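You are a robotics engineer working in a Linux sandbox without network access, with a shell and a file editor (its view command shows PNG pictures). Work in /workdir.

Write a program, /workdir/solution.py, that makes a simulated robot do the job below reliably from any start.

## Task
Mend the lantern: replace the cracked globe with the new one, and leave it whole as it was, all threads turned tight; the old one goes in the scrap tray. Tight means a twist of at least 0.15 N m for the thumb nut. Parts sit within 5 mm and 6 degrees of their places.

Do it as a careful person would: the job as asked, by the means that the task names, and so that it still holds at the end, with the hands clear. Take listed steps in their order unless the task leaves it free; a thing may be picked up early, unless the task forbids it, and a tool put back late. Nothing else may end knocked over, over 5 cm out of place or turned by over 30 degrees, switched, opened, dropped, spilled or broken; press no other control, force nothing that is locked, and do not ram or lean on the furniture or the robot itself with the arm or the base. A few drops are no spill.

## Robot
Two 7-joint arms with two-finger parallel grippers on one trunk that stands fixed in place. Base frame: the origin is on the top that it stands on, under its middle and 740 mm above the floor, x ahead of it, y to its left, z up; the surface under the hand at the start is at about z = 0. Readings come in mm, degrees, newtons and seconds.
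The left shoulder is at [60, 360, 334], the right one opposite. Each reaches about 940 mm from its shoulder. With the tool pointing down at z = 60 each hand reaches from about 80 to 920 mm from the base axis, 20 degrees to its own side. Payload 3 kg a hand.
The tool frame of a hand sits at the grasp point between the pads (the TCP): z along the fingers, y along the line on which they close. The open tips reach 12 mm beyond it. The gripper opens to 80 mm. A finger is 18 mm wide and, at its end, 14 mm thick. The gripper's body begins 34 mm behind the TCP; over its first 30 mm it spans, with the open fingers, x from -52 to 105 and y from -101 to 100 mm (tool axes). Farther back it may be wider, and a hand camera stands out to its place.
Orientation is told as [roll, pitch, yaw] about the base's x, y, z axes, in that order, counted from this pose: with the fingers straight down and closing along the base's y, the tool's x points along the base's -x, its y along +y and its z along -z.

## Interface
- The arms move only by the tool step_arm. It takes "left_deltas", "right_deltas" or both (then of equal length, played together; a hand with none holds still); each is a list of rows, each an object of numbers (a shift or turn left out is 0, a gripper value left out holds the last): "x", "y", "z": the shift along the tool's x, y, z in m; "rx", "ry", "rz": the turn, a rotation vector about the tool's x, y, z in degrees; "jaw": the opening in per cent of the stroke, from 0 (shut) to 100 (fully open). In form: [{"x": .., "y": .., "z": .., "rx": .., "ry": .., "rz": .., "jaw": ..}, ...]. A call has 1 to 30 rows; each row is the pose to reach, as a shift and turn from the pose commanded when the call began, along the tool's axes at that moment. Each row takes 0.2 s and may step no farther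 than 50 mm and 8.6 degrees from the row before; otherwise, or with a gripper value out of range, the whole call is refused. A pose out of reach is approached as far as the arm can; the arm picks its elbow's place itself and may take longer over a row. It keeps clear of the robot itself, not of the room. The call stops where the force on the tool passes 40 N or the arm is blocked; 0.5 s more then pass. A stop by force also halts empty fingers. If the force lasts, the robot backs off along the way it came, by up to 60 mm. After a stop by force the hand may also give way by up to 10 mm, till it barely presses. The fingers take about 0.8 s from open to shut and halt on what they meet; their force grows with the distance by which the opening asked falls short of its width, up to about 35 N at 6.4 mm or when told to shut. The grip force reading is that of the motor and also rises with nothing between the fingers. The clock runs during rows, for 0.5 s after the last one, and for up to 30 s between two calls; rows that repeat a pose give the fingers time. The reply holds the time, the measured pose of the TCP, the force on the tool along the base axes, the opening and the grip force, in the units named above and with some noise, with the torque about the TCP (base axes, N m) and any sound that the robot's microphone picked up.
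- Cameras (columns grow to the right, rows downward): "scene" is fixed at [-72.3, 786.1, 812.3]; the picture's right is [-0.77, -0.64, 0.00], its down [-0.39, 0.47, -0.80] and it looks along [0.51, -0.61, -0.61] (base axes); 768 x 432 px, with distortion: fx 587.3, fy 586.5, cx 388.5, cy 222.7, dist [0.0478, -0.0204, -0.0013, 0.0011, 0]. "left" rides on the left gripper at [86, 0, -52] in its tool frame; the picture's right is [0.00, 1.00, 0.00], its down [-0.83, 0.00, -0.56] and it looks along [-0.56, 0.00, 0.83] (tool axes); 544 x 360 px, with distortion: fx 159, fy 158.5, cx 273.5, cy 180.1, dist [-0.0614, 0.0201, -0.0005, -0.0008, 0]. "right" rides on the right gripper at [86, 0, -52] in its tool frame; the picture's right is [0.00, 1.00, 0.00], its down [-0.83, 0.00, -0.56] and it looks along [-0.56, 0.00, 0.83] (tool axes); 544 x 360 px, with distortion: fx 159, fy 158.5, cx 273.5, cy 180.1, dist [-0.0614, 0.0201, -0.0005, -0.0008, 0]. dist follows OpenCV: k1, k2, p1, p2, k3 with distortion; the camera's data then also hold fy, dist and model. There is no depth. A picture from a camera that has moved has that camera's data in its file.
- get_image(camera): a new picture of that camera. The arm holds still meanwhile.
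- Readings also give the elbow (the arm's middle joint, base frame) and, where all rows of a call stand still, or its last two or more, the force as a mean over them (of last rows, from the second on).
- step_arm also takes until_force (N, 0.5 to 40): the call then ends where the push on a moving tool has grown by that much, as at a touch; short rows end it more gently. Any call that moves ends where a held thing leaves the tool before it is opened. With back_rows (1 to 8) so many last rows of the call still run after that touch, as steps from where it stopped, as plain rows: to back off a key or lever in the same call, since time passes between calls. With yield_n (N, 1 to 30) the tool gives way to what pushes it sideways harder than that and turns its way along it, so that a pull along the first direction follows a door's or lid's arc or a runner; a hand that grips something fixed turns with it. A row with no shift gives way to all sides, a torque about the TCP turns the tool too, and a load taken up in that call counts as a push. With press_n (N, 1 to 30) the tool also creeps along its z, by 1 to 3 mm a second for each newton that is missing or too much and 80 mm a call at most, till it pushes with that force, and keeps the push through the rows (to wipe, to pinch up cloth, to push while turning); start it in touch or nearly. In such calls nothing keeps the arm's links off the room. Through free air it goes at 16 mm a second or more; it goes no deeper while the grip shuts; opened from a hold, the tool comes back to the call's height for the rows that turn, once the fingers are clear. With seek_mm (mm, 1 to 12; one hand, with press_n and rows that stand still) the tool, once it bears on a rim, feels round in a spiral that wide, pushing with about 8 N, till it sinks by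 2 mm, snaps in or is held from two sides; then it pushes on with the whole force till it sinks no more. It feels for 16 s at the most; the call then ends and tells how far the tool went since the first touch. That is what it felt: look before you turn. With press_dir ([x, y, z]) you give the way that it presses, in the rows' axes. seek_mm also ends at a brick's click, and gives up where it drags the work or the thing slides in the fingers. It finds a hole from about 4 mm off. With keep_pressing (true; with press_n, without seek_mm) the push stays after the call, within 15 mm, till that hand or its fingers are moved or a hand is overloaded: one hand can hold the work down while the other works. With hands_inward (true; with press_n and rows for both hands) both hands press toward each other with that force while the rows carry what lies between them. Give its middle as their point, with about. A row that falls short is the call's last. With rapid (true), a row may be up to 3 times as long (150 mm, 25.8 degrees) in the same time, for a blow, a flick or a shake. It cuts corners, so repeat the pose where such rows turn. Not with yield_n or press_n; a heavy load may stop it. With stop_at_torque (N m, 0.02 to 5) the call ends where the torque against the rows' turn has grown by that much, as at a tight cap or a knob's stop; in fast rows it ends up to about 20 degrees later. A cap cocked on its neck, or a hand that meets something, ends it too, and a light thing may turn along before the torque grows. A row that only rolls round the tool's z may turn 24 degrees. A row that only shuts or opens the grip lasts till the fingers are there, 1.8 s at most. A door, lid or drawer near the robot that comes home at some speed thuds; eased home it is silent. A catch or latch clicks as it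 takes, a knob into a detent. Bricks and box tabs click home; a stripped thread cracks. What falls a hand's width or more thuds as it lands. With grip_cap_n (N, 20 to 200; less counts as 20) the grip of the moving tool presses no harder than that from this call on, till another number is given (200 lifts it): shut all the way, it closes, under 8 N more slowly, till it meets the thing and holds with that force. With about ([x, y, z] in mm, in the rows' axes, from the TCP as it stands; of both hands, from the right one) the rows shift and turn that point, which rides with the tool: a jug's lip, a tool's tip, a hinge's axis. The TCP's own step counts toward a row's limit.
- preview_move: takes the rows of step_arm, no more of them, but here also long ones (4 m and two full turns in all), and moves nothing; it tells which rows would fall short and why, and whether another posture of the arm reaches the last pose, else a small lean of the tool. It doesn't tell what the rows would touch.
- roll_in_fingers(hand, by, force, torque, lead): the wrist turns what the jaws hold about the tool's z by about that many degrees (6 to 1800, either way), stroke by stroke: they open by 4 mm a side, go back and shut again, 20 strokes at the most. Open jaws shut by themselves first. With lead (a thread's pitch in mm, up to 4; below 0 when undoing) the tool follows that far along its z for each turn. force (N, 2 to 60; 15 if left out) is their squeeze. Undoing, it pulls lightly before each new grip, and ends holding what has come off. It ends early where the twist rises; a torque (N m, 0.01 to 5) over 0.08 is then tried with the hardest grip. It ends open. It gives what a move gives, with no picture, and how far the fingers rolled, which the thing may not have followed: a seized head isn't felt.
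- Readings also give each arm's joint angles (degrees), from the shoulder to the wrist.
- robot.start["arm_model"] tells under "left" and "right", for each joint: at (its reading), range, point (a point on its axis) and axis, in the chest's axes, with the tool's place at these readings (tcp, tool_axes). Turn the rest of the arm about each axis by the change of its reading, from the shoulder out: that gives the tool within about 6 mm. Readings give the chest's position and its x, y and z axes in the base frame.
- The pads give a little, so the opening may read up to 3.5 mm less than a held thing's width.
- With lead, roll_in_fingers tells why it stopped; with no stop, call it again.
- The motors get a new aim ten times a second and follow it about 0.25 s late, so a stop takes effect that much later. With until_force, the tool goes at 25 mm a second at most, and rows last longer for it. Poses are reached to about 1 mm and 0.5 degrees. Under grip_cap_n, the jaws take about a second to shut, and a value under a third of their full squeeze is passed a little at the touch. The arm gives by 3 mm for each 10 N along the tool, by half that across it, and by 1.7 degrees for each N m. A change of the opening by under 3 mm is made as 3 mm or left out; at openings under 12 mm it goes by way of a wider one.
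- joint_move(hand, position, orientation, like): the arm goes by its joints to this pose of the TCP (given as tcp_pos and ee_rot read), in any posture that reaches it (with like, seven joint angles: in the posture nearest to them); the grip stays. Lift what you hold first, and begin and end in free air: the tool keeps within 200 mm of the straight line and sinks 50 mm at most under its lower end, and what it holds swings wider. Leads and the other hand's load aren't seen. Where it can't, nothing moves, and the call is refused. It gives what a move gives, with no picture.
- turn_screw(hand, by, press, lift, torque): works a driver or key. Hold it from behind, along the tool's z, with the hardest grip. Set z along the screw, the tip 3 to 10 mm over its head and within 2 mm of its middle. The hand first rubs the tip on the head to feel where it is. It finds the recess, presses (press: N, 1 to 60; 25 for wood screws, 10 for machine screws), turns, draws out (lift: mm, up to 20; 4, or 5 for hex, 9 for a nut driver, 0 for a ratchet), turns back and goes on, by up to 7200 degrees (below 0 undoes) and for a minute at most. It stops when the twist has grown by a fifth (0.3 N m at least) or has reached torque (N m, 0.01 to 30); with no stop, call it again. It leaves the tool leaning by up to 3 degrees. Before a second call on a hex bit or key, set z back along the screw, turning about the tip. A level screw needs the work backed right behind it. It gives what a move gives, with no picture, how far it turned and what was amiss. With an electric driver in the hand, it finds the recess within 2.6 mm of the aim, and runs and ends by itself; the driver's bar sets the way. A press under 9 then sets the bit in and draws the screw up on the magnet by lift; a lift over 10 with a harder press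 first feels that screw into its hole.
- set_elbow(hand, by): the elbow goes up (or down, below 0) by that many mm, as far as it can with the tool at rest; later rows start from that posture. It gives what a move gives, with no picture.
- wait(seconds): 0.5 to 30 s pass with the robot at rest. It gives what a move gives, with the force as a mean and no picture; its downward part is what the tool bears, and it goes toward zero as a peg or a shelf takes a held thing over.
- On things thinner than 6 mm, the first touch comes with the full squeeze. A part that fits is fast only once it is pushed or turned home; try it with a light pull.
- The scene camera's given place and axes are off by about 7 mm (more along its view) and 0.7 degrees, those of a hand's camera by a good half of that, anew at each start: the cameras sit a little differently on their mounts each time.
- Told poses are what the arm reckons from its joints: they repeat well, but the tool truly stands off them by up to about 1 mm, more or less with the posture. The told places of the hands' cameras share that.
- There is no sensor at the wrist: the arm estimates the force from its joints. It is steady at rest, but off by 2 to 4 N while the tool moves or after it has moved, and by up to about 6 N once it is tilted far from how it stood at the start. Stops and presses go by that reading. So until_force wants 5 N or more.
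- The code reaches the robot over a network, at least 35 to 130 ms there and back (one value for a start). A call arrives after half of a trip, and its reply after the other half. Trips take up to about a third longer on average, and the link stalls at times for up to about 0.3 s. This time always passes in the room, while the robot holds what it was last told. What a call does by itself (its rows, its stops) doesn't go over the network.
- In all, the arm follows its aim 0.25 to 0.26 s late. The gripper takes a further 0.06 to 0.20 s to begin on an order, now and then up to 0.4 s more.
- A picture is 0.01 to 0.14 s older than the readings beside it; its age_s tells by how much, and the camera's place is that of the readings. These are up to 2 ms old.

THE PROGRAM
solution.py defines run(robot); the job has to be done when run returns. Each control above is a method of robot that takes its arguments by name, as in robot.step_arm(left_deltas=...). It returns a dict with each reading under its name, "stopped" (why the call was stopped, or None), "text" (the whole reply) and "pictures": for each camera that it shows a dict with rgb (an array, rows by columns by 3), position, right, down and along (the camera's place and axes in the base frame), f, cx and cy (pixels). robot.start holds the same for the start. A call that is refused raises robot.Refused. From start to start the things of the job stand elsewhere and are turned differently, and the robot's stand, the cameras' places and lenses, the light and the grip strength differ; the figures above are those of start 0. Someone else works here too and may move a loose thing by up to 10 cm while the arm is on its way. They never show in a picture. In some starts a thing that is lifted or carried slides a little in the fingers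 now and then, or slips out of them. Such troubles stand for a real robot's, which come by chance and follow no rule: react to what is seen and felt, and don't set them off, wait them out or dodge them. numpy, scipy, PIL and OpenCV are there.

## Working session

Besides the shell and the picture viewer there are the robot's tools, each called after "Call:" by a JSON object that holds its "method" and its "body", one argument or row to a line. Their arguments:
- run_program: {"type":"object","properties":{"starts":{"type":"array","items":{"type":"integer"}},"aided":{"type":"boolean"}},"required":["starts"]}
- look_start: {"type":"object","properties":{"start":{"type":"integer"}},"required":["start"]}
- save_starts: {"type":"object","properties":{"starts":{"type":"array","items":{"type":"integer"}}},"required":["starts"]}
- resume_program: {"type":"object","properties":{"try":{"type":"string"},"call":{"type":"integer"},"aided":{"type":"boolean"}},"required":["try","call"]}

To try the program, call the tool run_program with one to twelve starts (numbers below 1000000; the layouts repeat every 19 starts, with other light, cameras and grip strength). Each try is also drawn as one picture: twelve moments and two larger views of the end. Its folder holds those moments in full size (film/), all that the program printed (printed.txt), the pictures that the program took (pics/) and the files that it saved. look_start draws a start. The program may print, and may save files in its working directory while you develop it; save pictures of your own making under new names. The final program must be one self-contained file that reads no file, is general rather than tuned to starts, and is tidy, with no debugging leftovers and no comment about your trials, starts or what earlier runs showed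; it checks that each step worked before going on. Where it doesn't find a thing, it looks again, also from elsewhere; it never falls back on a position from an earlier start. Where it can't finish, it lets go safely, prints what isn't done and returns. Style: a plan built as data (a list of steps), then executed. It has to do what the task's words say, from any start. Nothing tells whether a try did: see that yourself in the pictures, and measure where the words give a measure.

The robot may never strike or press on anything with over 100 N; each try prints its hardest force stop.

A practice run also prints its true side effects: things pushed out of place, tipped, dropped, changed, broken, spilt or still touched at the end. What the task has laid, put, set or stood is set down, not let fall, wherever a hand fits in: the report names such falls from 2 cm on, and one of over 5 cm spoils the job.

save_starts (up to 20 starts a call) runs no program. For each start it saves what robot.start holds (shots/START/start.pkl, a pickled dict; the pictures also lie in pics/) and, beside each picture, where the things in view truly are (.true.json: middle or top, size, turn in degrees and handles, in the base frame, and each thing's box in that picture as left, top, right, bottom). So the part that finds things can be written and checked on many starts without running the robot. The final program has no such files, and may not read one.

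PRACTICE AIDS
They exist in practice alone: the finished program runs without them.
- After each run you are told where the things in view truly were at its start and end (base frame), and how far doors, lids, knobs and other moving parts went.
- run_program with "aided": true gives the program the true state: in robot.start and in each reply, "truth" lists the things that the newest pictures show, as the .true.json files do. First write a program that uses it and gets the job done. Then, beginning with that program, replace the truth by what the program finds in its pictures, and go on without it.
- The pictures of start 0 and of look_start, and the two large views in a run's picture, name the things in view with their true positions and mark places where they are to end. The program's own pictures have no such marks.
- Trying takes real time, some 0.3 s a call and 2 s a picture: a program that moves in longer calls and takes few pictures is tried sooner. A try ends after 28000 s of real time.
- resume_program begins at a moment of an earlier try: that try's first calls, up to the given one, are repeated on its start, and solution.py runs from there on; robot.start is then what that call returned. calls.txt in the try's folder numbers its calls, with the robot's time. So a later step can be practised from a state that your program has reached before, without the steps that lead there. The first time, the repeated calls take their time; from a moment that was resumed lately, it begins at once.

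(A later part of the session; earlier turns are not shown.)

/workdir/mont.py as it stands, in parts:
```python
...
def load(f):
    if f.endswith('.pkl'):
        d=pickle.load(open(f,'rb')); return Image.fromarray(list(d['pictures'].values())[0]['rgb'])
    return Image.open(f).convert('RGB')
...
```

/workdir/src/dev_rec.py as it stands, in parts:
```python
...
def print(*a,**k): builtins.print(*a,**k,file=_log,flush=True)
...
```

```bash
cd /workdir; cat src/d_plan.py src/dev_rec.py src/x_aided.py; cat cam.py mont.py
```

```text
# ---------------------------------------------------------------- routes

TRAVEL_HEIGHT = 400.0
AZIMUTHS = np.arange(0.0, 360.0, 15.0)
# Upright cylinders that belong to the robot: x, y, radius, top.
OWN_POSTS = [(0, 0, 50, 130), (60, 0, 30, 125), (-25, 0, 30, 300), (-65, 0, 30, 500), (-110, 0, 35, 900),
             (60, 360, 95, 140), (60, 360, 60, 720), (10, 305, 50, 390), (110, 415, 50, 390), (60, -360, 90, 420)]


class Routes:
    """Rates ways for the arm by their room to joint limits and to what stands about."""

    def __init__(self, chain, world):
        self.chain, self.world = chain, world

    def clearance(self, q, part, held, beside):
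        """Least gap in mm; things within reach of the fingers at `beside` are left out for the hand."""
        centres, radii = self.chain.spheres(q)
        hand = np.arange(len(radii)) < len(Chain.HAND)
        gap = (centres[..., 2] - radii + 25).min(1)
        if held:
            foot = self.chain.forward(q)[0] - UP * part.grip
            centres = np.concatenate([centres, (foot + UP * (part.radius + 20))[:, None]], 1)
            radii, hand = np.append(radii, part.radius), np.append(hand, True)
        for x, y, radius, top in OWN_POSTS + self.world.posts(without=part):
            gaps = np.hypot((np.hypot(centres[..., 0] - x, centres[..., 1] - y) - radius).clip(0),
                            (centres[..., 2] - top).clip(0)) - radii
            if any(np.hypot(x - spot[0], y - spot[1]) < 15 for spot in beside):
                gaps = gaps[:, ~hand]
            elif np.hypot(x - self.chain.shoulder[0], y - self.chain.shoulder[1]) < 15:
                gaps = gaps[:, hand]
            gap = np.minimum(gap, gaps.min(1) + (15 if top < 40 else 0))
        return np.minimum(gap, self.world.table.clearance(centres, radii))

    def rate(self, q, way, part=None, held=False, beside=()):
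        """Follow ways (n by k by 5) from postures q. Returns room (1: ample, 0: none), effort, last postures."""
        room, effort = np.ones(len(q)), np.zeros(len(q))
        for a, b in zip(way.transpose(1, 0, 2)[:-1], way.transpose(1, 0, 2)[1:]):
            count = int(np.ceil(max(np.linalg.norm((b - a)[:, :3], axis=1).max() / 45,
                                    np.abs(b - a)[:, 3:].max() / 14, 1)))
            for k in range(1, count + 1):
                new, miss = self.chain.reach(q, a + (b - a) * k / count, 3)
                effort += np.abs(new - q).max(1)
                q = new
                room = np.minimum.reduce([room, (self.chain.margin(q) - 4) / 22, (q[:, 3] - 32) / 20,
                                          self.clearance(q, part, held, beside) / 40, 2 - miss / 2])
        return room, effort, q

    def picks(self, part, foot, azimuths):
        """Ways down to a part and up with it: the ways, first postures, room, effort, last postures."""
        grasp = make_pose(foot + UP * part.grip, azimuths, part.tilt)
        near = drawn_back(grasp, 70)
        way = np.stack([at_height(near, TRAVEL_HEIGHT), near, grasp, raised(grasp, free_lift(foot))], 1)
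        index, q = self.chain.postures(way[:, 0])
        if not len(q):
            raise Trouble(f"the {part.name} is out of reach")
        room, effort, last = self.rate(q, way[index], part, beside=[foot])
        return way[index], q, room, effort / 4 + np.abs(q[:, 2]), last

    def carries(self, part, q, start, foot, turn=None):
        """Ways on from lifted poses to set the part down at `foot`: index of the start, ways, room, effort."""
        turns = np.arange(-270.0, 271.0, 15.0)
        if part.period and turn is not None:
            turns = np.arange(-360.0, 361.0, part.period) + wrap(turn)
            turns = turns[np.abs(turns) <= 270]
        index, by, bend = (v.ravel() for v in np.meshgrid(np.arange(len(q)), turns, [0.45, 1.0], indexing="ij"))
        first = start[index]
        down = make_pose(foot + UP * part.grip, first[:, 3] + by, part.tilt)
        over = raised(down, free_lift(foot))
        share = np.where(first[:, 2] > over[:, 2], bend, 1 - bend)[:, None]
        via = at_height(first + share * (over - first), np.maximum(first[:, 2], over[:, 2]))
        way = np.stack([first, via, over, down, drawn_back(down, 70), at_height(drawn_back(down, 70), 300)], 1)
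        room, effort, last = self.rate(q[index], way[:, :3], part, held=True)
        room2, effort2, _ = self.rate(last, way[:, 2:], part, beside=[foot])
        return index, way, np.minimum(room, room2), effort + effort2 / 4 + 60 * bend

    def transfer(self, part, foot, goal, turn=None, azimuths=AZIMUTHS):
        """The best way to take a part that is to go to `goal`: first posture, way, room."""
        way, q, room, effort, last = self.picks(part, foot, azimuths)
        keep = np.argsort(-merit(room, effort))[:30]
        index, _, room2, effort2 = self.carries(part, last[keep], way[keep, -1], goal, turn)
        index = keep[index]
        room = np.minimum(room[index], room2)
        best = merit(room, effort[index] + effort2).argmax()
        return q[index[best]], way[index[best]], room[best]

    def carry(self, part, q, start, goal, turn=None):
        """The best way on with a part in the hand, and its room."""
        _, way, room, effort = self.carries(part, q[None], start[None], goal, turn)
        best = merit(room, effort).argmax()
        return way[best], room[best]


def merit(room, effort):
    return room - effort / 1000


def free_lift(foot):
    """How far a part has to rise from here before it may go sideways."""
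    return ROD_TOP + 18 - foot[2] if foot[2] > 100 else 65.0


# ---- development recorder
import pickle, sys, builtins
_log=open('log.txt','w')
def print(*a,**k): builtins.print(*a,**k,file=_log,flush=True)
class Recorder:
    def __init__(s, robot):
        s._r=robot; s.start=robot.start; s.Refused=robot.Refused; s.last=robot.start; s.n=0; s.tag=''; s.truth={}; s.calls=0
        s._note(robot.start)
    def _note(s,rep):
        for t in rep.get('truth') or []: s.truth[t['name']]=t
    def __getattr__(s,name):
        def f(**kw):
            rep=getattr(s._r,name)(**kw); s._note(rep); s.calls+=1
            if name=='get_image':
                d={k:v for k,v in s.last.items() if k not in('pictures','truth','arm_model')}; d.update(rep); d['tag']=s.tag; d['call']=s.calls
                pickle.dump(d,open(f'snap_{s.n:03d}_{s.tag.replace(" ","-")}.pkl','wb')); s.n+=1
            else:
                s.last=rep
                tail=[l for l in rep['text'].split('chest axes')[1].split('\n')[1:] if l]
                snd=[l for l in rep['text'].split('\n') if 'sound' in l or 'hear' in l]
                if (tail or snd or rep['stopped']) and not (name=='step_arm' and not snd and 'as much as was asked' in (rep['stopped'] or '')):
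                    print(f"      [{s.calls}] t={rep['clock']} {name} p={rep['right_tcp_pos']} F={rep['right_ft_force']} M={rep['right_moment']} w={rep['right_gripper_width']}", [t[:130] for t in dict.fromkeys(tail+snd)])
            return rep
        return f
class Table:
    def clearance(s,c,r): return (750-c[...,0]-r).min(1)
class World:
    def __init__(s): s.table=Table(); s.places={}; s.stack=[OLD_GLOBE,GUARD,SHADE,CAP,NUT]
    def posts(s,without=None):
        L=s.lantern; P=[(*L,66,85),(*L,45,125),(*L,12,185),(*L,5,ROD_TOP),(*s.tray,90,30)]
        P+=[(*L,p.radius,p.seat+p.height) for p in s.stack if p!=without]
        P+=[(f[0],f[1],p.radius,f[2]+p.height) for p,f in s.places.items() if p!=without]
        return P+s.leaf
class Job:
    def __init__(s,robot):
        s.r=robot; s.arm=Arm(robot,'right'); s.left=Arm(robot,'left'); s.w=World(); s.routes=Routes(s.arm.chain,s.w); s.turn={}
    def snap(s,tag):
        s.r.tag=tag; return s.r.get_image(camera='right')
    def true(s,part):
        t=s.r.truth[part.name]; return np.array([*t['centre'][:2],t['foot_top_z'][0]])
    def tr(s,tag,*parts):
        for p in parts:
            t=s.r.truth[p if isinstance(p,str) else p.name]; print(f"   [{s.r.calls}]",tag,t['name'],t['centre'],'yaw',t['yaw'],'tilt',t['tilt'],'| tcp',s.arm.tcp,'w',s.arm.width)
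    def rise(s):
        p=s.arm.pose
        if p[2]<TRAVEL_HEIGHT-5: s.arm.move(at_height(p,TRAVEL_HEIGHT),step=45)
    def survey(s):
        s.left.swing_to(np.array([42,0,-95,105,0,75,0.]))
        for P in ([330,-230,430,180,20],[300,30,430,200,20],[520,-120,430,150,25]):
            s.arm.move(P,step=45); s.snap('survey')
        s.w.lantern=np.array(s.r.truth['thumb nut']['centre'][:2]); s.w.tray=np.array(s.r.truth['scrap']['top'][:2]); s.w.places[NEW_GLOBE]=s.true(NEW_GLOBE)
        t=s.r.truth['leaflet']; a=np.radians(t['yaw']); u=np.array([np.cos(a),np.sin(a)]); v=np.array([-u[1],u[0]])
        s.w.leaf=[(*(np.array(t['centre'][:2])+u*k+v*m),35,h) for k in np.linspace(-190,190,8) for m,h in ((-70,130),(0,265),(60,265))]
        for az,z,t in ((150,330,0),(240,290,0),(330,330,0)):
            s.arm.move([*s.w.lantern,z,az,t],step=45); s.snap('calib')
    def spot(s,part):
        X,Y=np.meshgrid(np.arange(380,661,20.),np.arange(-380,101,20.)); C=np.column_stack([X.ravel(),Y.ravel()])
        gap=np.full(len(C),999.)
        for x,y,r,top in s.w.posts(part):
            gap=np.minimum(gap,np.hypot(C[:,0]-x,C[:,1]-y)-r-part.radius-(110 if top>40 or part.tilt else 30))
        d=np.linalg.norm(C-s.arm.chain.shoulder[:2],axis=1)
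        score=np.minimum(gap,30)-0.2*np.maximum(0,np.abs(d-520)-80)-0.02*np.linalg.norm(C-s.w.lantern,axis=1)*(1 if part.tilt else -1)
        return np.array([*C[score.argmax()],0.])
    def seat(s,part): return np.array([*s.w.lantern,part.seat])
    def reach(s,part,foot,goal,turn=None,**kw):
        for _ in range(3):
            q,way,room=s.routes.transfer(part,foot,goal,turn,**kw); print('  plan',part.name,foot,'az',way[0,3],'room',round(room,2),np.round(q))
            s.rise(); s.arm.swing_to(q); s.snap('hover '+part.name)
            s.arm.move(way[1],opening=part.opening,step=40); s.snap('near '+part.name); s.tr('near',part)
            now=s.true(part)
            if np.linalg.norm(now-foot)<8: break
            print('  MOVED',now-foot); foot=now
        way[:,:2]+=(now-foot)[:2]
        s.arm.move(drawn_back(way[2],25)); s.arm.move(way[2],step=5,until_force=8); s.arm.settle(way[2]); s.snap('at '+part.name)
        return way
    def take(s,part,foot,goal,turn=None):
        way=s.reach(part,foot,goal,turn)
        s.arm.jaws(0); s.snap('grip '+part.name); s.tr('grip',part)
        if abs(s.arm.width-part.width)>4: raise Trouble('width')
        s.w.places.pop(part,None)
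        if part in s.w.stack: s.w.stack.remove(part)
        s.arm.move(way[3],step=8); s.snap('lift '+part.name); s.tr('lift',part)
        return way[3]
    def put(s,part,goal,turn=None,release=True):
        start=s.arm.pose
        way,room=s.routes.carry(part,s.arm.joints,start,goal,turn); print('  carry',goal,'az',way[0,3],way[3,3],'room',round(room,2))
        s.arm.move(*way[:3]); s.arm.settle(way[2]); s.snap('over '+part.name); s.tr('over',part)
        if part is OLD_GLOBE: print('   tray',s.r.truth['scrap'])
        s.turn[part]=s.turn.get(part,0)+way[3,3]-way[0,3]
        off=(goal-s.true(part))[:2]
        if np.linalg.norm(off)>1.5 and goal[2]>100:
            way[:,:2]+=off; s.arm.settle(way[2]); print('   shift',off)
        if goal[2]<100: s.arm.move(raised(way[3],12)); s.snap('low '+part.name)
        st=s.arm.try_move(raised(way[3],-4),step=4,until_force=6)
        if st and 'force' in st and s.arm.tcp[2]>way[3,2]+3:
            s.snap('stuck '+part.name); s.tr('stuck',part,'gas lantern base')
            st=s.arm.try_move(raised(way[3],-4),step=4,until_force=8)
        pass; s.snap('down '+part.name); s.tr('down',part)
        if s.arm.tcp[2]>way[3,2]+3: raise Trouble('high')
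        if not release: return
        s.arm.jaws(part.opening); s.arm.move(way[4],step=20); s.snap('left '+part.name); s.tr('left',part,'gas lantern base')
        if goal[2]>100: s.w.stack.append(part)
        else: s.w.places[part]=goal
        s.arm.move(way[5],step=45)
    def unscrew(s):
        goal=s.spot(NUT); s.reach(NUT,s.seat(NUT),goal)
        for _ in range(6):
            st=s.arm.call('roll_in_fingers',hand='right',by=-1800,force=30,lead=-1.0)
            if s.arm.width<27: break
        s.arm.jaws(0); s.arm.move(raised(s.arm.pose,25),step=8); s.snap('lift thumb nut'); s.tr('off',NUT,'gas lantern base'); s.w.stack.remove(NUT)
        s.put(NUT,goal)
    def take_off(s,part):
        goal=s.spot(part) if part is not OLD_GLOBE else np.array([*s.r.truth['scrap']['top'][:2],4.])
        s.take(part,s.seat(part),goal); s.put(part,goal)
    def fit(s,part,release=True):
        turn=-s.turn.get(part,0)
        s.take(part,s.w.places[part],s.seat(part),turn); s.put(part,s.seat(part),turn,release)
    def screw(s):
        try: s.fit(NUT,False)
        except Trouble as e: print(e)
        for _ in range(5):
            st=s.arm.call('roll_in_fingers',hand='right',by=1800,force=30,lead=1.0,torque=0.25); s.snap('roll'); s.tr('roll',NUT,'gas lantern base')
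            if st: break
        s.arm.jaws(46); s.rise(); s.snap('end')
def run(robot):
    np.set_printoptions(precision=1,suppress=True,linewidth=200)
    j=Job(Recorder(robot))
    try:
        j.survey(); j.unscrew()
        for p in (CAP,SHADE,GUARD,OLD_GLOBE): j.take_off(p)
        for p in (NEW_GLOBE,GUARD,SHADE,CAP): j.fit(p)
        j.screw()
    except Trouble as e:
        print('TROUBLE',e); j.snap('trouble'); j.arm.call('wait',seconds=3); j.r.get_image(camera='scene'); j.rise(); j.arm.move([400,-100,430,180,20]); j.snap('trouble')
import numpy as np, cv2
def project(p,P):
    P=np.asarray(P,float); d=P-p['position']
    z=d@p['along']; zz=np.where(z>1e-6,z,np.nan); x=d@p['right']/zz; y=d@p['down']/zz
    k1,k2,p1,p2,k3=p.get('dist',[0]*5)
    r2=x*x+y*y; g=1+r2*(k1+r2*(k2+r2*k3))
    xd=x*g+2*p1*x*y+p2*(r2+2*x*x); yd=y*g+p1*(r2+2*y*y)+2*p2*x*y
    return np.stack([p['f']*xd+p['cx'],p.get('fy',p['f'])*yd+p['cy']],-1)
def topview(p,x0,x1,y0,y1,z,res):
    xs=np.arange(x1,x0,-res); ys=np.arange(y1,y0,-res)
    X,Y=np.meshgrid(xs,ys,indexing='ij')
    uv=np.nan_to_num(project(p,np.stack([X,Y,np.full_like(X,z,dtype=float)],-1)),nan=-10).astype(np.float32)
    return cv2.remap(p['rgb'],uv[...,0],uv[...,1],cv2.INTER_LINEAR)
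import sys,pickle,glob
from PIL import Image, ImageDraw
import numpy as np
def load(f):
    if f.endswith('.pkl'):
        d=pickle.load(open(f,'rb')); return Image.fromarray(list(d['pictures'].values())[0]['rgb'])
    return Image.open(f).convert('RGB')
out=sys.argv[1]; cols=int(sys.argv[2]); sc=float(sys.argv[3]); fs=sys.argv[4:]
crop=None
if fs[0].startswith('c='): crop=tuple(int(v) for v in fs[0][2:].split(',')); fs=fs[1:]
ims=[load(f) for f in fs]
if crop: ims=[i.crop(crop) for i in ims]
w=int(max(i.width for i in ims)*sc); h=int(max(i.height for i in ims)*sc)
W=Image.new('RGB',(w*cols,h*((len(ims)+cols-1)//cols)))
for k,(i,f) in enumerate(zip(ims,fs)):
    i=i.resize((int(i.width*sc),int(i.height*sc)),Image.BICUBIC); ImageDraw.Draw(i).text((3,3),'/'.join(f.split('/')[1:]),fill=(255,0,255))
    W.paste(i,((k%cols)*w,(k//cols)*h))
W.save(out)
```

```bash
cd /workdir/runs; ls 010_start101 | head -100; tail -40 010_start101/log.txt | cut -c1-420
```

```text
calls.txt
film
film.png
log.txt
pics
printed.txt
snap_000_survey.pkl
snap_001_survey.pkl
snap_002_survey.pkl
snap_003_calib.pkl
snap_004_calib.pkl
snap_005_calib.pkl
snap_006_hover-thumb-nut.pkl
snap_007_near-thumb-nut.pkl
snap_008_at-thumb-nut.pkl
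snap_009_lift-thumb-nut.pkl
snap_010_over-thumb-nut.pkl
snap_011_low-thumb-nut.pkl
snap_012_down-thumb-nut.pkl
snap_013_left-thumb-nut.pkl
snap_014_hover-vent-cap.pkl
snap_015_near-vent-cap.pkl
snap_016_at-vent-cap.pkl
snap_017_grip-vent-cap.pkl
snap_018_lift-vent-cap.pkl
snap_019_over-vent-cap.pkl
snap_020_low-vent-cap.pkl
snap_021_down-vent-cap.pkl
snap_022_left-vent-cap.pkl
snap_023_hover-lantern-shade.pkl
snap_024_near-lantern-shade.pkl
snap_025_at-lantern-shade.pkl
snap_026_grip-lantern-shade.pkl
snap_027_lift-lantern-shade.pkl
snap_028_over-lantern-shade.pkl
snap_029_low-lantern-shade.pkl
snap_030_down-lantern-shade.pkl
snap_031_left-lantern-shade.pkl
snap_032_hover-globe-guard.pkl
snap_033_near-globe-guard.pkl
snap_034_at-globe-guard.pkl
snap_035_grip-globe-guard.pkl
snap_036_lift-globe-guard.pkl
snap_037_over-globe-guard.pkl
snap_038_low-globe-guard.pkl
snap_039_down-globe-guard.pkl
snap_040_left-globe-guard.pkl
snap_041_hover-cracked-globe.pkl
snap_042_near-cracked-globe.pkl
snap_043_at-cracked-globe.pkl
snap_044_grip-cracked-globe.pkl
snap_045_lift-cracked-globe.pkl
snap_046_over-cracked-globe.pkl
snap_047_low-cracked-globe.pkl
snap_048_down-cracked-globe.pkl
snap_049_left-cracked-globe.pkl
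snap_050_hover-new-globe.pkl
snap_051_near-new-globe.pkl
snap_052_at-new-globe.pkl
snap_053_grip-new-globe.pkl
snap_054_lift-new-globe.pkl
snap_055_over-new-globe.pkl
snap_056_down-new-globe.pkl
snap_057_left-new-globe.pkl
snap_058_hover-globe-guard.pkl
snap_059_near-globe-guard.pkl
snap_060_at-globe-guard.pkl
snap_061_grip-globe-guard.pkl
snap_062_lift-globe-guard.pkl
snap_063_over-globe-guard.pkl
snap_064_down-globe-guard.pkl
snap_065_left-globe-guard.pkl
snap_066_hover-lantern-shade.pkl
snap_067_near-lantern-shade.pkl
snap_068_at-lantern-shade.pkl
snap_069_grip-lantern-shade.pkl
snap_070_lift-lantern-shade.pkl
snap_071_over-lantern-shade.pkl
snap_072_stuck-lantern-shade.pkl
snap_073_down-lantern-shade.pkl
snap_074_left-lantern-shade.pkl
snap_075_hover-vent-cap.pkl
snap_076_near-vent-cap.pkl
snap_077_at-vent-cap.pkl
snap_078_grip-vent-cap.pkl
snap_079_lift-vent-cap.pkl
snap_080_over-vent-cap.pkl
snap_081_down-vent-cap.pkl
snap_082_left-vent-cap.pkl
snap_083_hover-thumb-nut.pkl
snap_084_near-thumb-nut.pkl
snap_085_at-thumb-nut.pkl
snap_086_grip-thumb-nut.pkl
snap_087_lift-thumb-nut.pkl
snap_088_over-thumb-nut.pkl
snap_089_stuck-thumb-nut.pkl
snap_090_down-thumb-nut.pkl
snap_091_roll.pkl
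snap_092_roll.pkl
snap_093_roll.pkl
   [223] left gas lantern base [381.0, 106.0, 129.0] yaw -109.0 tilt 0 | tcp [412.8  50.5 248.9] w 80.0
  plan lantern shade [ 640. -240.    0.] az 210.0 room 0.94 [ 17.   6.  -6. 101.   1.  73. -19.]
   [229] near lantern shade [640.0, -241.0, 12.0] yaw -172.0 tilt 0 | tcp [ 640.2 -239.5   95.3] w 48.1
   [238] grip lantern shade [640.0, -240.0, 12.0] yaw -172.0 tilt 0 | tcp [ 639.4 -241.1   25.3] w 20.0
   [240] lift lantern shade [640.0, -241.0, 77.0] yaw -172.0 tilt 1 | tcp [ 639.5 -241.    90. ] w 20.0
  carry [381. 106. 208.] az -149.7 -89.69999999999999 room 0.95
   [246] over lantern shade [381.0, 106.0, 289.0] yaw -112.0 tilt 0 | tcp [381.3 105.1 302. ] w 20.0
   [248] stuck lantern shade [381.0, 106.0, 260.0] yaw -112.0 tilt 0 | tcp [380.9 105.4 273.2] w 20.0
   [248] stuck gas lantern base [381.0, 106.0, 129.0] yaw -109.0 tilt 0 | tcp [380.9 105.4 273.2] w 20.0
   [250] down lantern shade [381.0, 106.0, 220.0] yaw -112.0 tilt 1 | tcp [381.1 105.3 232.6] w 20.0
   [253] left lantern shade [381.0, 106.0, 220.0] yaw -112.0 tilt 0 | tcp [381.3 105.5 303.5] w 47.8
   [253] left gas lantern base [381.0, 106.0, 129.0] yaw -109.0 tilt 0 | tcp [381.3 105.5 303.5] w 47.8
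  plan vent cap [ 560. -380.    0.] az 270.0 room 0.66 [ -2. -11.   0. 120.   0.  70. -92.]
   [259] near vent cap [560.0, -380.0, 9.0] yaw 175.0 tilt 0 | tcp [ 560.5 -380.4   84.6] w 69.9
   [268] grip vent cap [560.0, -380.0, 9.0] yaw 175.0 tilt 0 | tcp [ 560.1 -379.3   14.8] w 45.2
   [270] lift vent cap [560.0, -381.0, 73.0] yaw 176.0 tilt 0 | tcp [ 559.7 -380.    79.1] w 45.2
  carry [381.  106.  231.5] az -89.9 -14.900000000000006 room 0.73
   [276] over vent cap [382.0, 106.0, 285.0] yaw -109.0 tilt 0 | tcp [381.2 106.1 291.2] w 45.2
   [278] down vent cap [381.0, 106.0, 240.0] yaw -109.0 tilt 0 | tcp [380.9 106.2 246.3] w 45.2
   [281] left vent cap [381.0, 106.0, 240.0] yaw -109.0 tilt 0 | tcp [380.6 106.  315.7] w 70.2
   [281] left gas lantern base [381.0, 106.0, 129.0] yaw -109.0 tilt 0 | tcp [380.6 106.  315.7] w 70.2
  plan thumb nut [ 660. -380.    0.] az 195.0 room 0.66 [  4.   7.  -6. 100.   1.  73. -17.]
   [287] near thumb nut [660.0, -380.0, 7.0] yaw 149.0 tilt 0 | tcp [ 660.4 -381.4   84.1] w 46.1
   [296] grip thumb nut [660.0, -380.0, 7.0] yaw 149.0 tilt 0 | tcp [ 659.9 -380.1   14.2] w 23.5
   [298] lift thumb nut [660.0, -380.0, 73.0] yaw 149.0 tilt 0 | tcp [ 659.7 -380.    79.7] w 23.5
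  carry [381.  106.  248.2] az -165.00000000000003 -60.00000000000003 room 0.93
   [304] over thumb nut [381.0, 106.0, 284.0] yaw -106.0 tilt 0 | tcp [381.3 105.7 291.2] w 23.5
   [306] stuck thumb nut [381.0, 106.0, 261.0] yaw -106.0 tilt 0 | tcp [381.2 105.5 268.8] w 23.5
   [306] stuck gas lantern base [381.0, 106.0, 129.0] yaw -109.0 tilt 0 | tcp [381.2 105.5 268.8] w 23.5
   [308] down thumb nut [381.0, 106.0, 261.0] yaw -106.0 tilt 0 | tcp [381.2 105.5 268.8] w 23.5
high
      [309] t=605.1 roll_in_fingers p=[381.1, 105.2, 265.4] F=[0.8, -0.9, 0.1] M=[0.31, 0.08, -0.04] w=37.7 ['fingers rolled: 1060.0', 'strokes: 7']
   [310] roll thumb nut [381.0, 106.0, 259.0] yaw -85.0 tilt 0 | tcp [381.1 105.2 265.4] w 37.7
   [310] roll gas lantern base [381.0, 106.0, 129.0] yaw -109.0 tilt 0 | tcp [381.1 105.2 265.4] w 37.7
      [311] t=667.5 roll_in_fingers p=[381.3, 105.1, 263.1] F=[0.3, -0.7, 0.5] M=[0.33, 0.0, -0.16] w=37.7 ['fingers rolled: 900.0', 'strokes: 6']
   [312] roll thumb nut [381.0, 106.0, 256.0] yaw 95.0 tilt 0 | tcp [381.3 105.1 263.1] w 37.7
   [312] roll gas lantern base [381.0, 106.0, 129.0] yaw -109.0 tilt 0 | tcp [381.3 105.1 263.1] w 37.7
      [313] t=702.6 roll_in_fingers p=[380.9, 105.5, 261.6] F=[0.6, -0.2, 0.1] M=[0.0, 0.05, -0.01] w=37.7 ['fingers rolled: 234.0', 'strokes: 4', 'stopped: the twist at the wrist rose to the torque asked for']
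   [314] roll thumb nut [381.0, 106.0, 255.0] yaw -147.0 tilt 0 | tcp [380.9 105.5 261.6] w 37.7
   [314] roll gas lantern base [381.0, 106.0, 129.0] yaw -109.0 tilt 0 | tcp [380.9 105.5 261.6] w 37.7
```

```bash
cd /workdir/runs; for s in 106 107 110; do echo == $s; grep -n "roll" 010_start$s/log.txt | grep -v "gas lantern" | cut -c1-330; done; cat 010_start101/printed.txt | tail -40 | cut -c1-250
```

```text
== 106
3:      [26] t=100.6 roll_in_fingers p=[492.2, 179.1, 265.2] F=[0.0, -0.9, -0.7] M=[0.07, 0.15, -0.03] w=38.1 ['fingers rolled: -870.0', 'strokes: 6']
4:      [27] t=175.2 roll_in_fingers p=[492.2, 179.3, 268.1] F=[0.8, -1.1, -0.3] M=[-0.02, 0.13, -0.01] w=38.1 ['fingers rolled: -910.0', 'strokes: 6']
5:      [28] t=220.5 roll_in_fingers p=[491.5, 179.2, 274.3] F=[-0.4, -0.2, -0.4] M=[0.22, -0.03, -0.09] w=24.0 ['fingers rolled: -540.0', 'strokes: 4', 'stopped: it has come off its thread and is still held']
96:      [300] t=610.1 roll_in_fingers p=[492.3, 179.2, 265.9] F=[-1.8, -1.3, 0.7] M=[0.3, -0.23, 0.06] w=38.1 ['fingers rolled: 1060.0', 'strokes: 7']
97:   [301] roll thumb nut [492.0, 179.0, 259.0] yaw -80.0 tilt 0 | tcp [492.3 179.2 265.9] w 38.1
99:      [302] t=672.5 roll_in_fingers p=[492.4, 178.6, 263.7] F=[-1.4, -0.5, -1.1] M=[-0.05, -0.14, -0.01] w=37.8 ['fingers rolled: 890.0', 'strokes: 6']
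100:   [303] roll thumb nut [492.0, 179.0, 256.0] yaw 116.0 tilt 0 | tcp [492.4 178.6 263.7] w 37.8
102:      [304] t=708.7 roll_in_fingers p=[492.2, 179.4, 262.1] F=[-0.4, -0.7, 0.2] M=[0.01, 0.03, -0.04] w=37.8 ['fingers rolled: 260.0', 'strokes: 4', 'stopped: the twist at the wrist rose to the torque asked for']
103:   [305] roll thumb nut [492.0, 179.0, 255.0] yaw -159.0 tilt 0 | tcp [492.2 179.4 262.1] w 37.8
== 107
3:      [26] t=96.3 roll_in_fingers p=[220.1, 215.1, 265.1] F=[-0.5, -0.1, -0.5] M=[-0.17, -0.24, -0.33] w=37.8 ['fingers rolled: -850.0', 'strokes: 6']
4:      [27] t=169.9 roll_in_fingers p=[220.1, 214.7, 267.4] F=[0.5, -0.3, -2.0] M=[0.05, -0.06, 0.08] w=37.8 ['fingers rolled: -930.0', 'strokes: 6']
5:      [28] t=214.6 roll_in_fingers p=[220.5, 215.0, 273.6] F=[0.6, 0.8, -2.1] M=[-0.11, 0.08, -0.07] w=23.7 ['fingers rolled: -540.0', 'strokes: 4', 'stopped: it has come off its thread and is still held']
96:      [307] t=606.2 roll_in_fingers p=[220.2, 214.7, 266.2] F=[-1.9, -0.9, -0.5] M=[-0.01, -0.32, -0.09] w=38.0 ['fingers rolled: 1040.0', 'strokes: 7']
97:   [308] roll thumb nut [221.0, 215.0, 259.0] yaw -86.0 tilt 0 | tcp [220.2 214.7 266.2] w 38.0
99:      [309] t=669.2 roll_in_fingers p=[220.1, 214.8, 263.3] F=[-1.3, 0.5, -1.7] M=[0.01, -0.21, -0.06] w=37.8 ['fingers rolled: 900.0', 'strokes: 6']
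100:   [310] roll thumb nut [221.0, 215.0, 256.0] yaw 91.0 tilt 0 | tcp [220.1 214.8 263.3] w 37.8
102:      [311] t=704.4 roll_in_fingers p=[220.1, 214.7, 262.8] F=[0.4, 1.0, -1.9] M=[-0.27, -0.2, -0.07] w=37.8 ['fingers rolled: 234.0', 'strokes: 4', 'stopped: the twist at the wrist rose to the torque asked for']
103:   [312] roll thumb nut [221.0, 215.0, 255.0] yaw -167.0 tilt 0 | tcp [220.1 214.7 262.8] w 37.8
== 110
3:      [26] t=97.8 roll_in_fingers p=[231.3, 176.8, 266.2] F=[-0.7, 1.5, -0.3] M=[-0.04, -0.16, 0.03] w=38.0 ['fingers rolled: -900.0', 'strokes: 6']
4:      [27] t=171.9 roll_in_fingers p=[231.2, 177.0, 268.5] F=[0.5, -0.2, 0.1] M=[0.01, 0.04, 0.02] w=37.7 ['fingers rolled: -900.0', 'strokes: 6']
5:      [28] t=216.9 roll_in_fingers p=[231.6, 176.7, 275.2] F=[1.0, 0.0, -2.9] M=[0.14, 0.08, 0.04] w=23.7 ['fingers rolled: -540.0', 'strokes: 4', 'stopped: it has come off its thread and is still held']
96:      [306] t=609.1 roll_in_fingers p=[231.4, 176.9, 265.3] F=[-0.6, 0.9, -0.8] M=[-0.12, -0.1, 0.13] w=36.8 ['fingers rolled: 1060.0', 'strokes: 7']
97:   [307] roll thumb nut [231.0, 177.0, 259.0] yaw 79.0 tilt 0 | tcp [231.4 176.9 265.3] w 36.8
99:      [308] t=671.5 roll_in_fingers p=[231.0, 177.0, 261.4] F=[-0.6, 0.4, -0.6] M=[-0.06, -0.29, 0.17] w=37.7 ['fingers rolled: 890.0', 'strokes: 6']
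100:   [309] roll thumb nut [231.0, 177.0, 256.0] yaw -91.0 tilt 0 | tcp [231.  177.  261.4] w 37.7
102:      [310] t=706.4 roll_in_fingers p=[231.4, 177.0, 260.6] F=[-1.1, 2.2, -1.1] M=[-0.27, -0.13, 0.15] w=37.7 ['fingers rolled: 235.0', 'strokes: 4', 'stopped: the twist at the wrist rose to the torque asked for']
103:   [311] roll thumb nut [231.0, 177.0, 255.0] yaw 18.0 tilt 0 | tcp [231.4 177.  260.6] w 37.7
```

```bash
cd /workdir/runs; cat 010_start101/printed.txt | tail -20; tail -5 010_start101/calls.txt; ls 010_start101/pics | head; ls 010_start101/film; python3 -c "
import pickle,json
d=pickle.load(open('010_start101/snap_003_calib.pkl','rb'))
for t in d['truth']: print(json.dumps(t))
d=pickle.load(open('010_start101/snap_094_end.pkl','rb')) if False else None
"; ls 010_start101 | tail -4
```

```text
313 702.6 s roll_in_fingers
314 702.7 s get_image
315 703.6 s step_arm
316 705.0 s step_arm
317 705.1 s get_image
000_left.json
000_left.png
000_right.json
000_right.png
000_scene.json
000_scene.png
004_right.json
004_right.png
006_right.json
006_right.png
00_0s.png
01_17s.png
02_30s.png
03_220s.png
04_248s.png
05_292s.png
06_326s.png
07_384s.png
08_431s.png
09_505s.png
10_605s.png
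11_705s.png
{"name": "gas lantern base", "centre": [381.0, 106.0, 129.0], "size": [128.0, 128.0, 258.0], "yaw": -110.0, "tilt": 0, "foot_top_z": [0.0, 259.0]}
{"name": "new globe", "centre": [271.0, -54.0, 41.0], "size": [58.0, 58.0, 82.0], "yaw": 30.0, "tilt": 0, "foot_top_z": [0.0, 82.0]}
{"name": "globe guard", "centre": [381.0, 106.0, 167.0], "size": [73.0, 73.0, 98.0], "yaw": -110.0, "tilt": 0, "foot_top_z": [118.0, 216.0]}
{"name": "lantern shade", "centre": [381.0, 106.0, 220.0], "size": [108.0, 105.0, 24.0], "yaw": -110.0, "tilt": 0, "foot_top_z": [208.0, 232.0]}
{"name": "vent cap", "centre": [381.0, 106.0, 240.0], "size": [46.0, 44.0, 17.0], "yaw": -110.0, "tilt": 0, "foot_top_z": [231.0, 248.0]}
{"name": "thumb nut", "centre": [381.0, 106.0, 255.0], "size": [25.0, 25.0, 14.0], "yaw": -110.0, "tilt": 0, "foot_top_z": [248.0, 262.0]}
{"name": "cracked globe", "centre": [381.0, 106.0, 159.0], "size": [58.0, 58.0, 82.0], "yaw": -110.0, "tilt": 0, "foot_top_z": [118.0, 200.0]}
{"name": "scrap", "top": [375.0, -220.0, 4.0], "size": [144.0, 114.0], "yaw": -119.0}
{"name": "leaflet", "centre": [606.0, 392.0, 133.0], "size": [420.0, 193.0, 265.0], "yaw": -93.0, "tilt": 0, "foot_top_z": [0.0, 265.0]}
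snap_092_roll.pkl
snap_093_roll.pkl
snap_094_end.pkl
solution.py
```

```bash
cd /workdir/runs; for s in 102 103 104 105 111 112; do echo == $s; grep -n -B3 -A3 "left the tool" 010_start$s/log.txt | cut -c1-300 | head -12; ls 010_start$s | tail -3; done
```

```text
== 102
52-      [59] t=245.9 step_arm p=[338.6, 177.9, 291.7] F=[0.6, 0.8, -1.4] M=[-0.17, -0.03, -0.19] w=43.2 ['head pan, tilt: [17.7, 61.8]']
53-   [60] lift vent cap [338.0, 178.0, 285.0] yaw -66.0 tilt 1 | tcp [338.6 177.9 291.7] w 43.2
54-  carry [ 560. -380.    0.] az -30.00017453301381 -75.0001745330138 room 0.66
55:      [61] t=247.9 step_arm p=[394.8, 36.2, 290.4] F=[-0.3, 0.7, -0.4] M=[-0.04, 0.09, 0.01] w=0.0 ['head pan, tilt: [17.7, 61.8]', 'heard: thud', 'stopped in row 6 (right hand): the held thing left the tool; the commanded pose is now the measured one']
56:TROUBLE the right arm did not get there: stopped in row 6 (right hand): the held thing left the tool; the commanded pose is now the measured one
57-      [63] t=251.5 wait p=[395.0, 36.3, 290.6] F=[0.0, 0.9, 0.0] M=[0.03, 0.06, -0.04] w=0.0 ['head pan, tilt: [17.7, 61.8]']
58-      [65] t=252.7 step_arm p=[394.0, 36.0, 400.4] F=[0.3, 0.5, -1.8] M=[-0.07, 0.12, -0.14] w=0.0 ['head pan, tilt: [17.7, 61.8]']
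59-      [66] t=257.5 step_arm p=[400.5, -99.8, 429.4] F=[0.7, 1.1, 1.3] M=[-0.32, 0.01, -0.01] w=0.0 ['head pan, tilt: [17.7, 61.8]']
snap_020_trouble.pkl
snap_021_trouble.pkl
solution.py
== 103
24-   [90] grip lantern shade [390.0, 220.0, 220.0] yaw -164.0 tilt 0 | tcp [390.1 220.6 233.8] w 20.8
25-   [92] lift lantern shade [390.0, 220.0, 288.0] yaw -165.0 tilt 0 | tcp [389.7 220.  302.1] w 20.8
26-  carry [ 640. -240.    0.] az -60.10017453301382 -150.1001745330138 room 0.94
27:      [93] t=286.6 step_arm p=[546.6, -69.8, 234.6] F=[0.1, 2.3, 1.1] M=[-0.18, -0.01, 0.09] w=0.0 ['heard: thud', 'stopped in row 12 (right hand): the held thing left the tool; the commanded pose is now the measured one']
28:TROUBLE the right arm did not get there: stopped in row 12 (right hand): the held thing left the tool; the commanded pose is now the measured one
snap_029_trouble.pkl
snap_030_trouble.pkl
solution.py
== 104
13-  plan vent cap [291.  123.  231.5] az 345.0 room 0.66 [  64.   -4.    1.  114.    0.   71. -101.]
14-   [49] near vent cap [291.0, 123.0, 240.0] yaw -63.0 tilt 0 | tcp [291.2 123.1 316. ] w 69.8
15-   [58] grip vent cap [291.0, 123.0, 240.0] yaw -63.0 tilt 0 | tcp [291.3 123.2 246.4] w 45.4
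16:      [59] t=256.0 step_arm p=[290.9, 123.0, 274.6] F=[1.4, -1.1, -0.3] M=[0.09, 0.25, 0.11] w=18.4 ['stopped in row 4 (right hand): the held thing left the tool; the commanded pose is now the measured one']
17:TROUBLE the right arm did not get there: stopped in row 4 (right hand): the held thing left the tool; the commanded pose is now the measured one
snap_019_trouble.pkl
snap_020_trouble.pkl
solution.py
== 105
6-   [31] off thumb nut [316.0, 210.0, 292.0] yaw 37.0 tilt 1 | tcp [316.9 208.7 299.1] w 24.2
7-   [31] off gas lantern base [315.0, 209.0, 129.0] yaw -121.0 tilt 0 | tcp [316.9 208.7 299.1] w 24.2
8-  carry [ 660. -380.    0.] az 100.30000000000001 -154.7 room 0.66
9:      [33] t=221.6 step_arm p=[604.9, -287.6, 299.6] F=[-1.4, 1.2, 0.1] M=[-0.16, -0.21, 0.15] w=0.0 ['heard: thud', 'stopped in row 8 (right hand): the held thing left the tool; the commanded pose is now the measured one']
10:TROUBLE the right arm did not get there: stopped in row 8 (right hand): the held thing left the tool; the commanded pose is now the measured one
snap_011_trouble.pkl
snap_012_trouble.pkl
solution.py
== 111
3-      [26] t=94.9 roll_in_fingers p=[493.2, 17.0, 264.7] F=[0.9, 1.1, 0.3] M=[-0.22, 0.15, 0.07] w=37.8 ['fingers rolled: -880.0', 'strokes: 6']
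4-      [27] t=168.9 roll_in_fingers p=[493.0, 16.9, 267.1] F=[1.7, 1.2, -0.4] M=[-0.18, 0.06, 0.04] w=37.8 ['fingers rolled: -900.0', 'strokes: 6']
5-      [28] t=212.8 roll_in_fingers p=[492.8, 16.9, 273.5] F=[0.5, -0.8, -0.5] M=[-0.02, 0.02, 0.06] w=23.8 ['fingers rolled: -540.0', 'strokes: 4', 'stopped: it has come off its thread and is still held']
6:      [30] t=214.9 step_arm p=[492.4, 16.9, 299.2] F=[1.4, 1.2, -0.6] M=[-0.17, 0.16, -0.05] w=0.0 ['stopped in row 4 (right hand): the held thing left the tool; the commanded pose is now the measured one']
7:TROUBLE the right arm did not get there: stopped in row 4 (right hand): the held thing left the tool; the commanded pose is now the measured one
snap_009_trouble.pkl
snap_010_trouble.pkl
solution.py
== 112
33-   [120] grip globe guard [206.0, 127.0, 167.0] yaw -67.0 tilt 0 | tcp [206.3 126.7 219.5] w 48.0
34-   [122] lift globe guard [205.0, 127.0, 325.0] yaw -67.0 tilt 0 | tcp [205.4 126.4 378.4] w 48.0
35-  carry [500. -40.   0.] az 179.9188861078293 119.91888610782931 room 0.96
36:      [123] t=331.3 step_arm p=[499.0, -39.1, 168.3] F=[0.2, -1.0, 1.8] M=[-0.03, -0.32, -0.06] w=15.4 ['heard: thud', 'stopped in row 16 (right hand): the held thing left the tool; the commanded pose is now the measured one']
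37:TROUBLE the right arm did not get there: stopped in row 16 (right hand): the held thing left the tool; the commanded pose is now the measured one
snap_038_trouble.pkl
snap_039_trouble.pkl
solution.py
```

```bash
cd /workdir; python3 mont.py tmp/m.png 3 1.0 runs/010_start10{1,2,3,4}/snap_00[012]_survey.pkl
```

```text
(no output)
```

View /workdir/tmp/m.png

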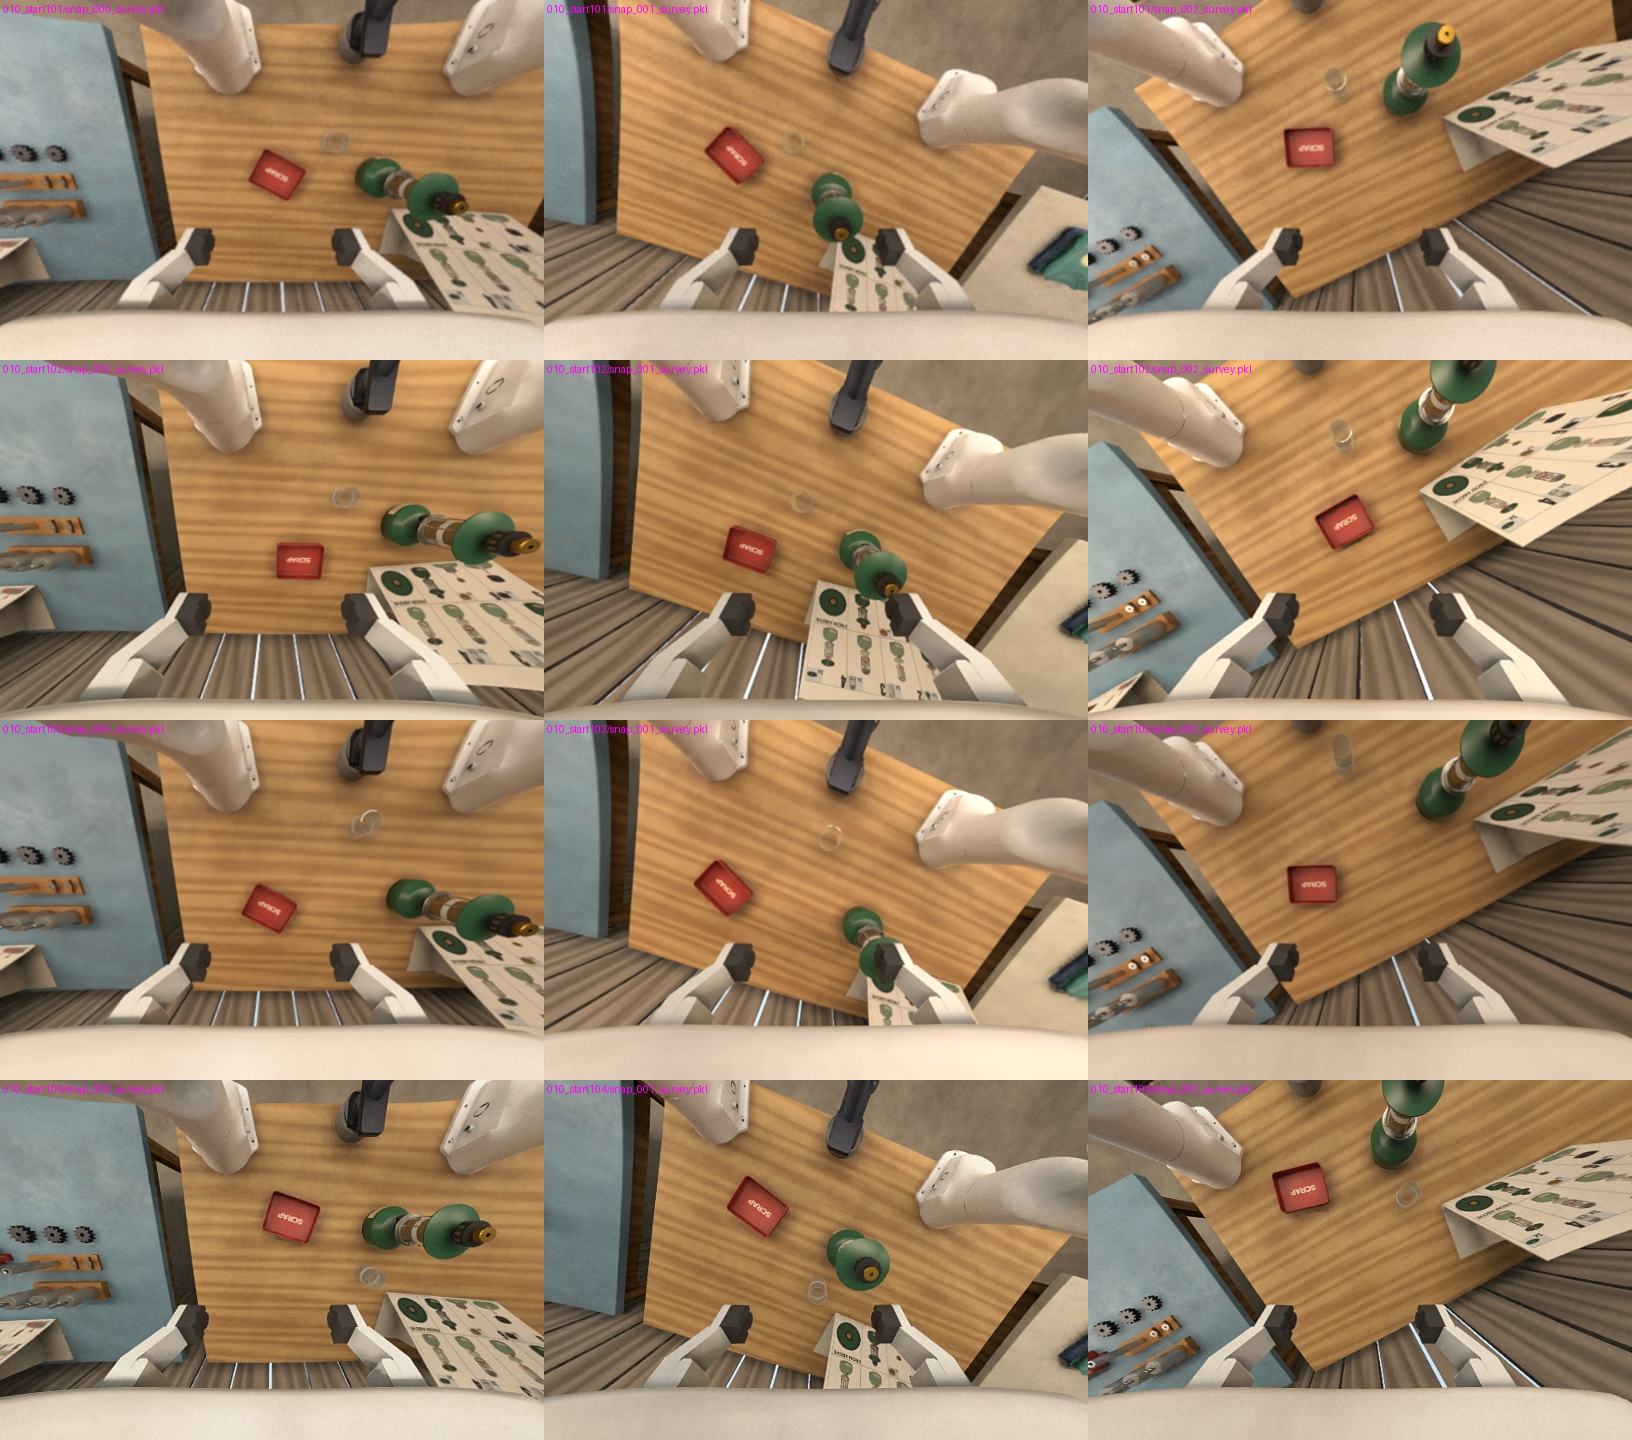

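```bash
cd /workdir; R=runs/010_start106; ls $R | grep -c snap; python3 mont.py tmp/m.png 4 1.5 c=136,60,408,330 $R/snap_00[345]_calib.pkl $R/snap_007* $R/snap_008* $R/snap_009* $R/snap_013* $R/snap_015* $R/snap_018* $R/snap_022* $R/snap_024* $R/snap_027*
```

```text
94
```

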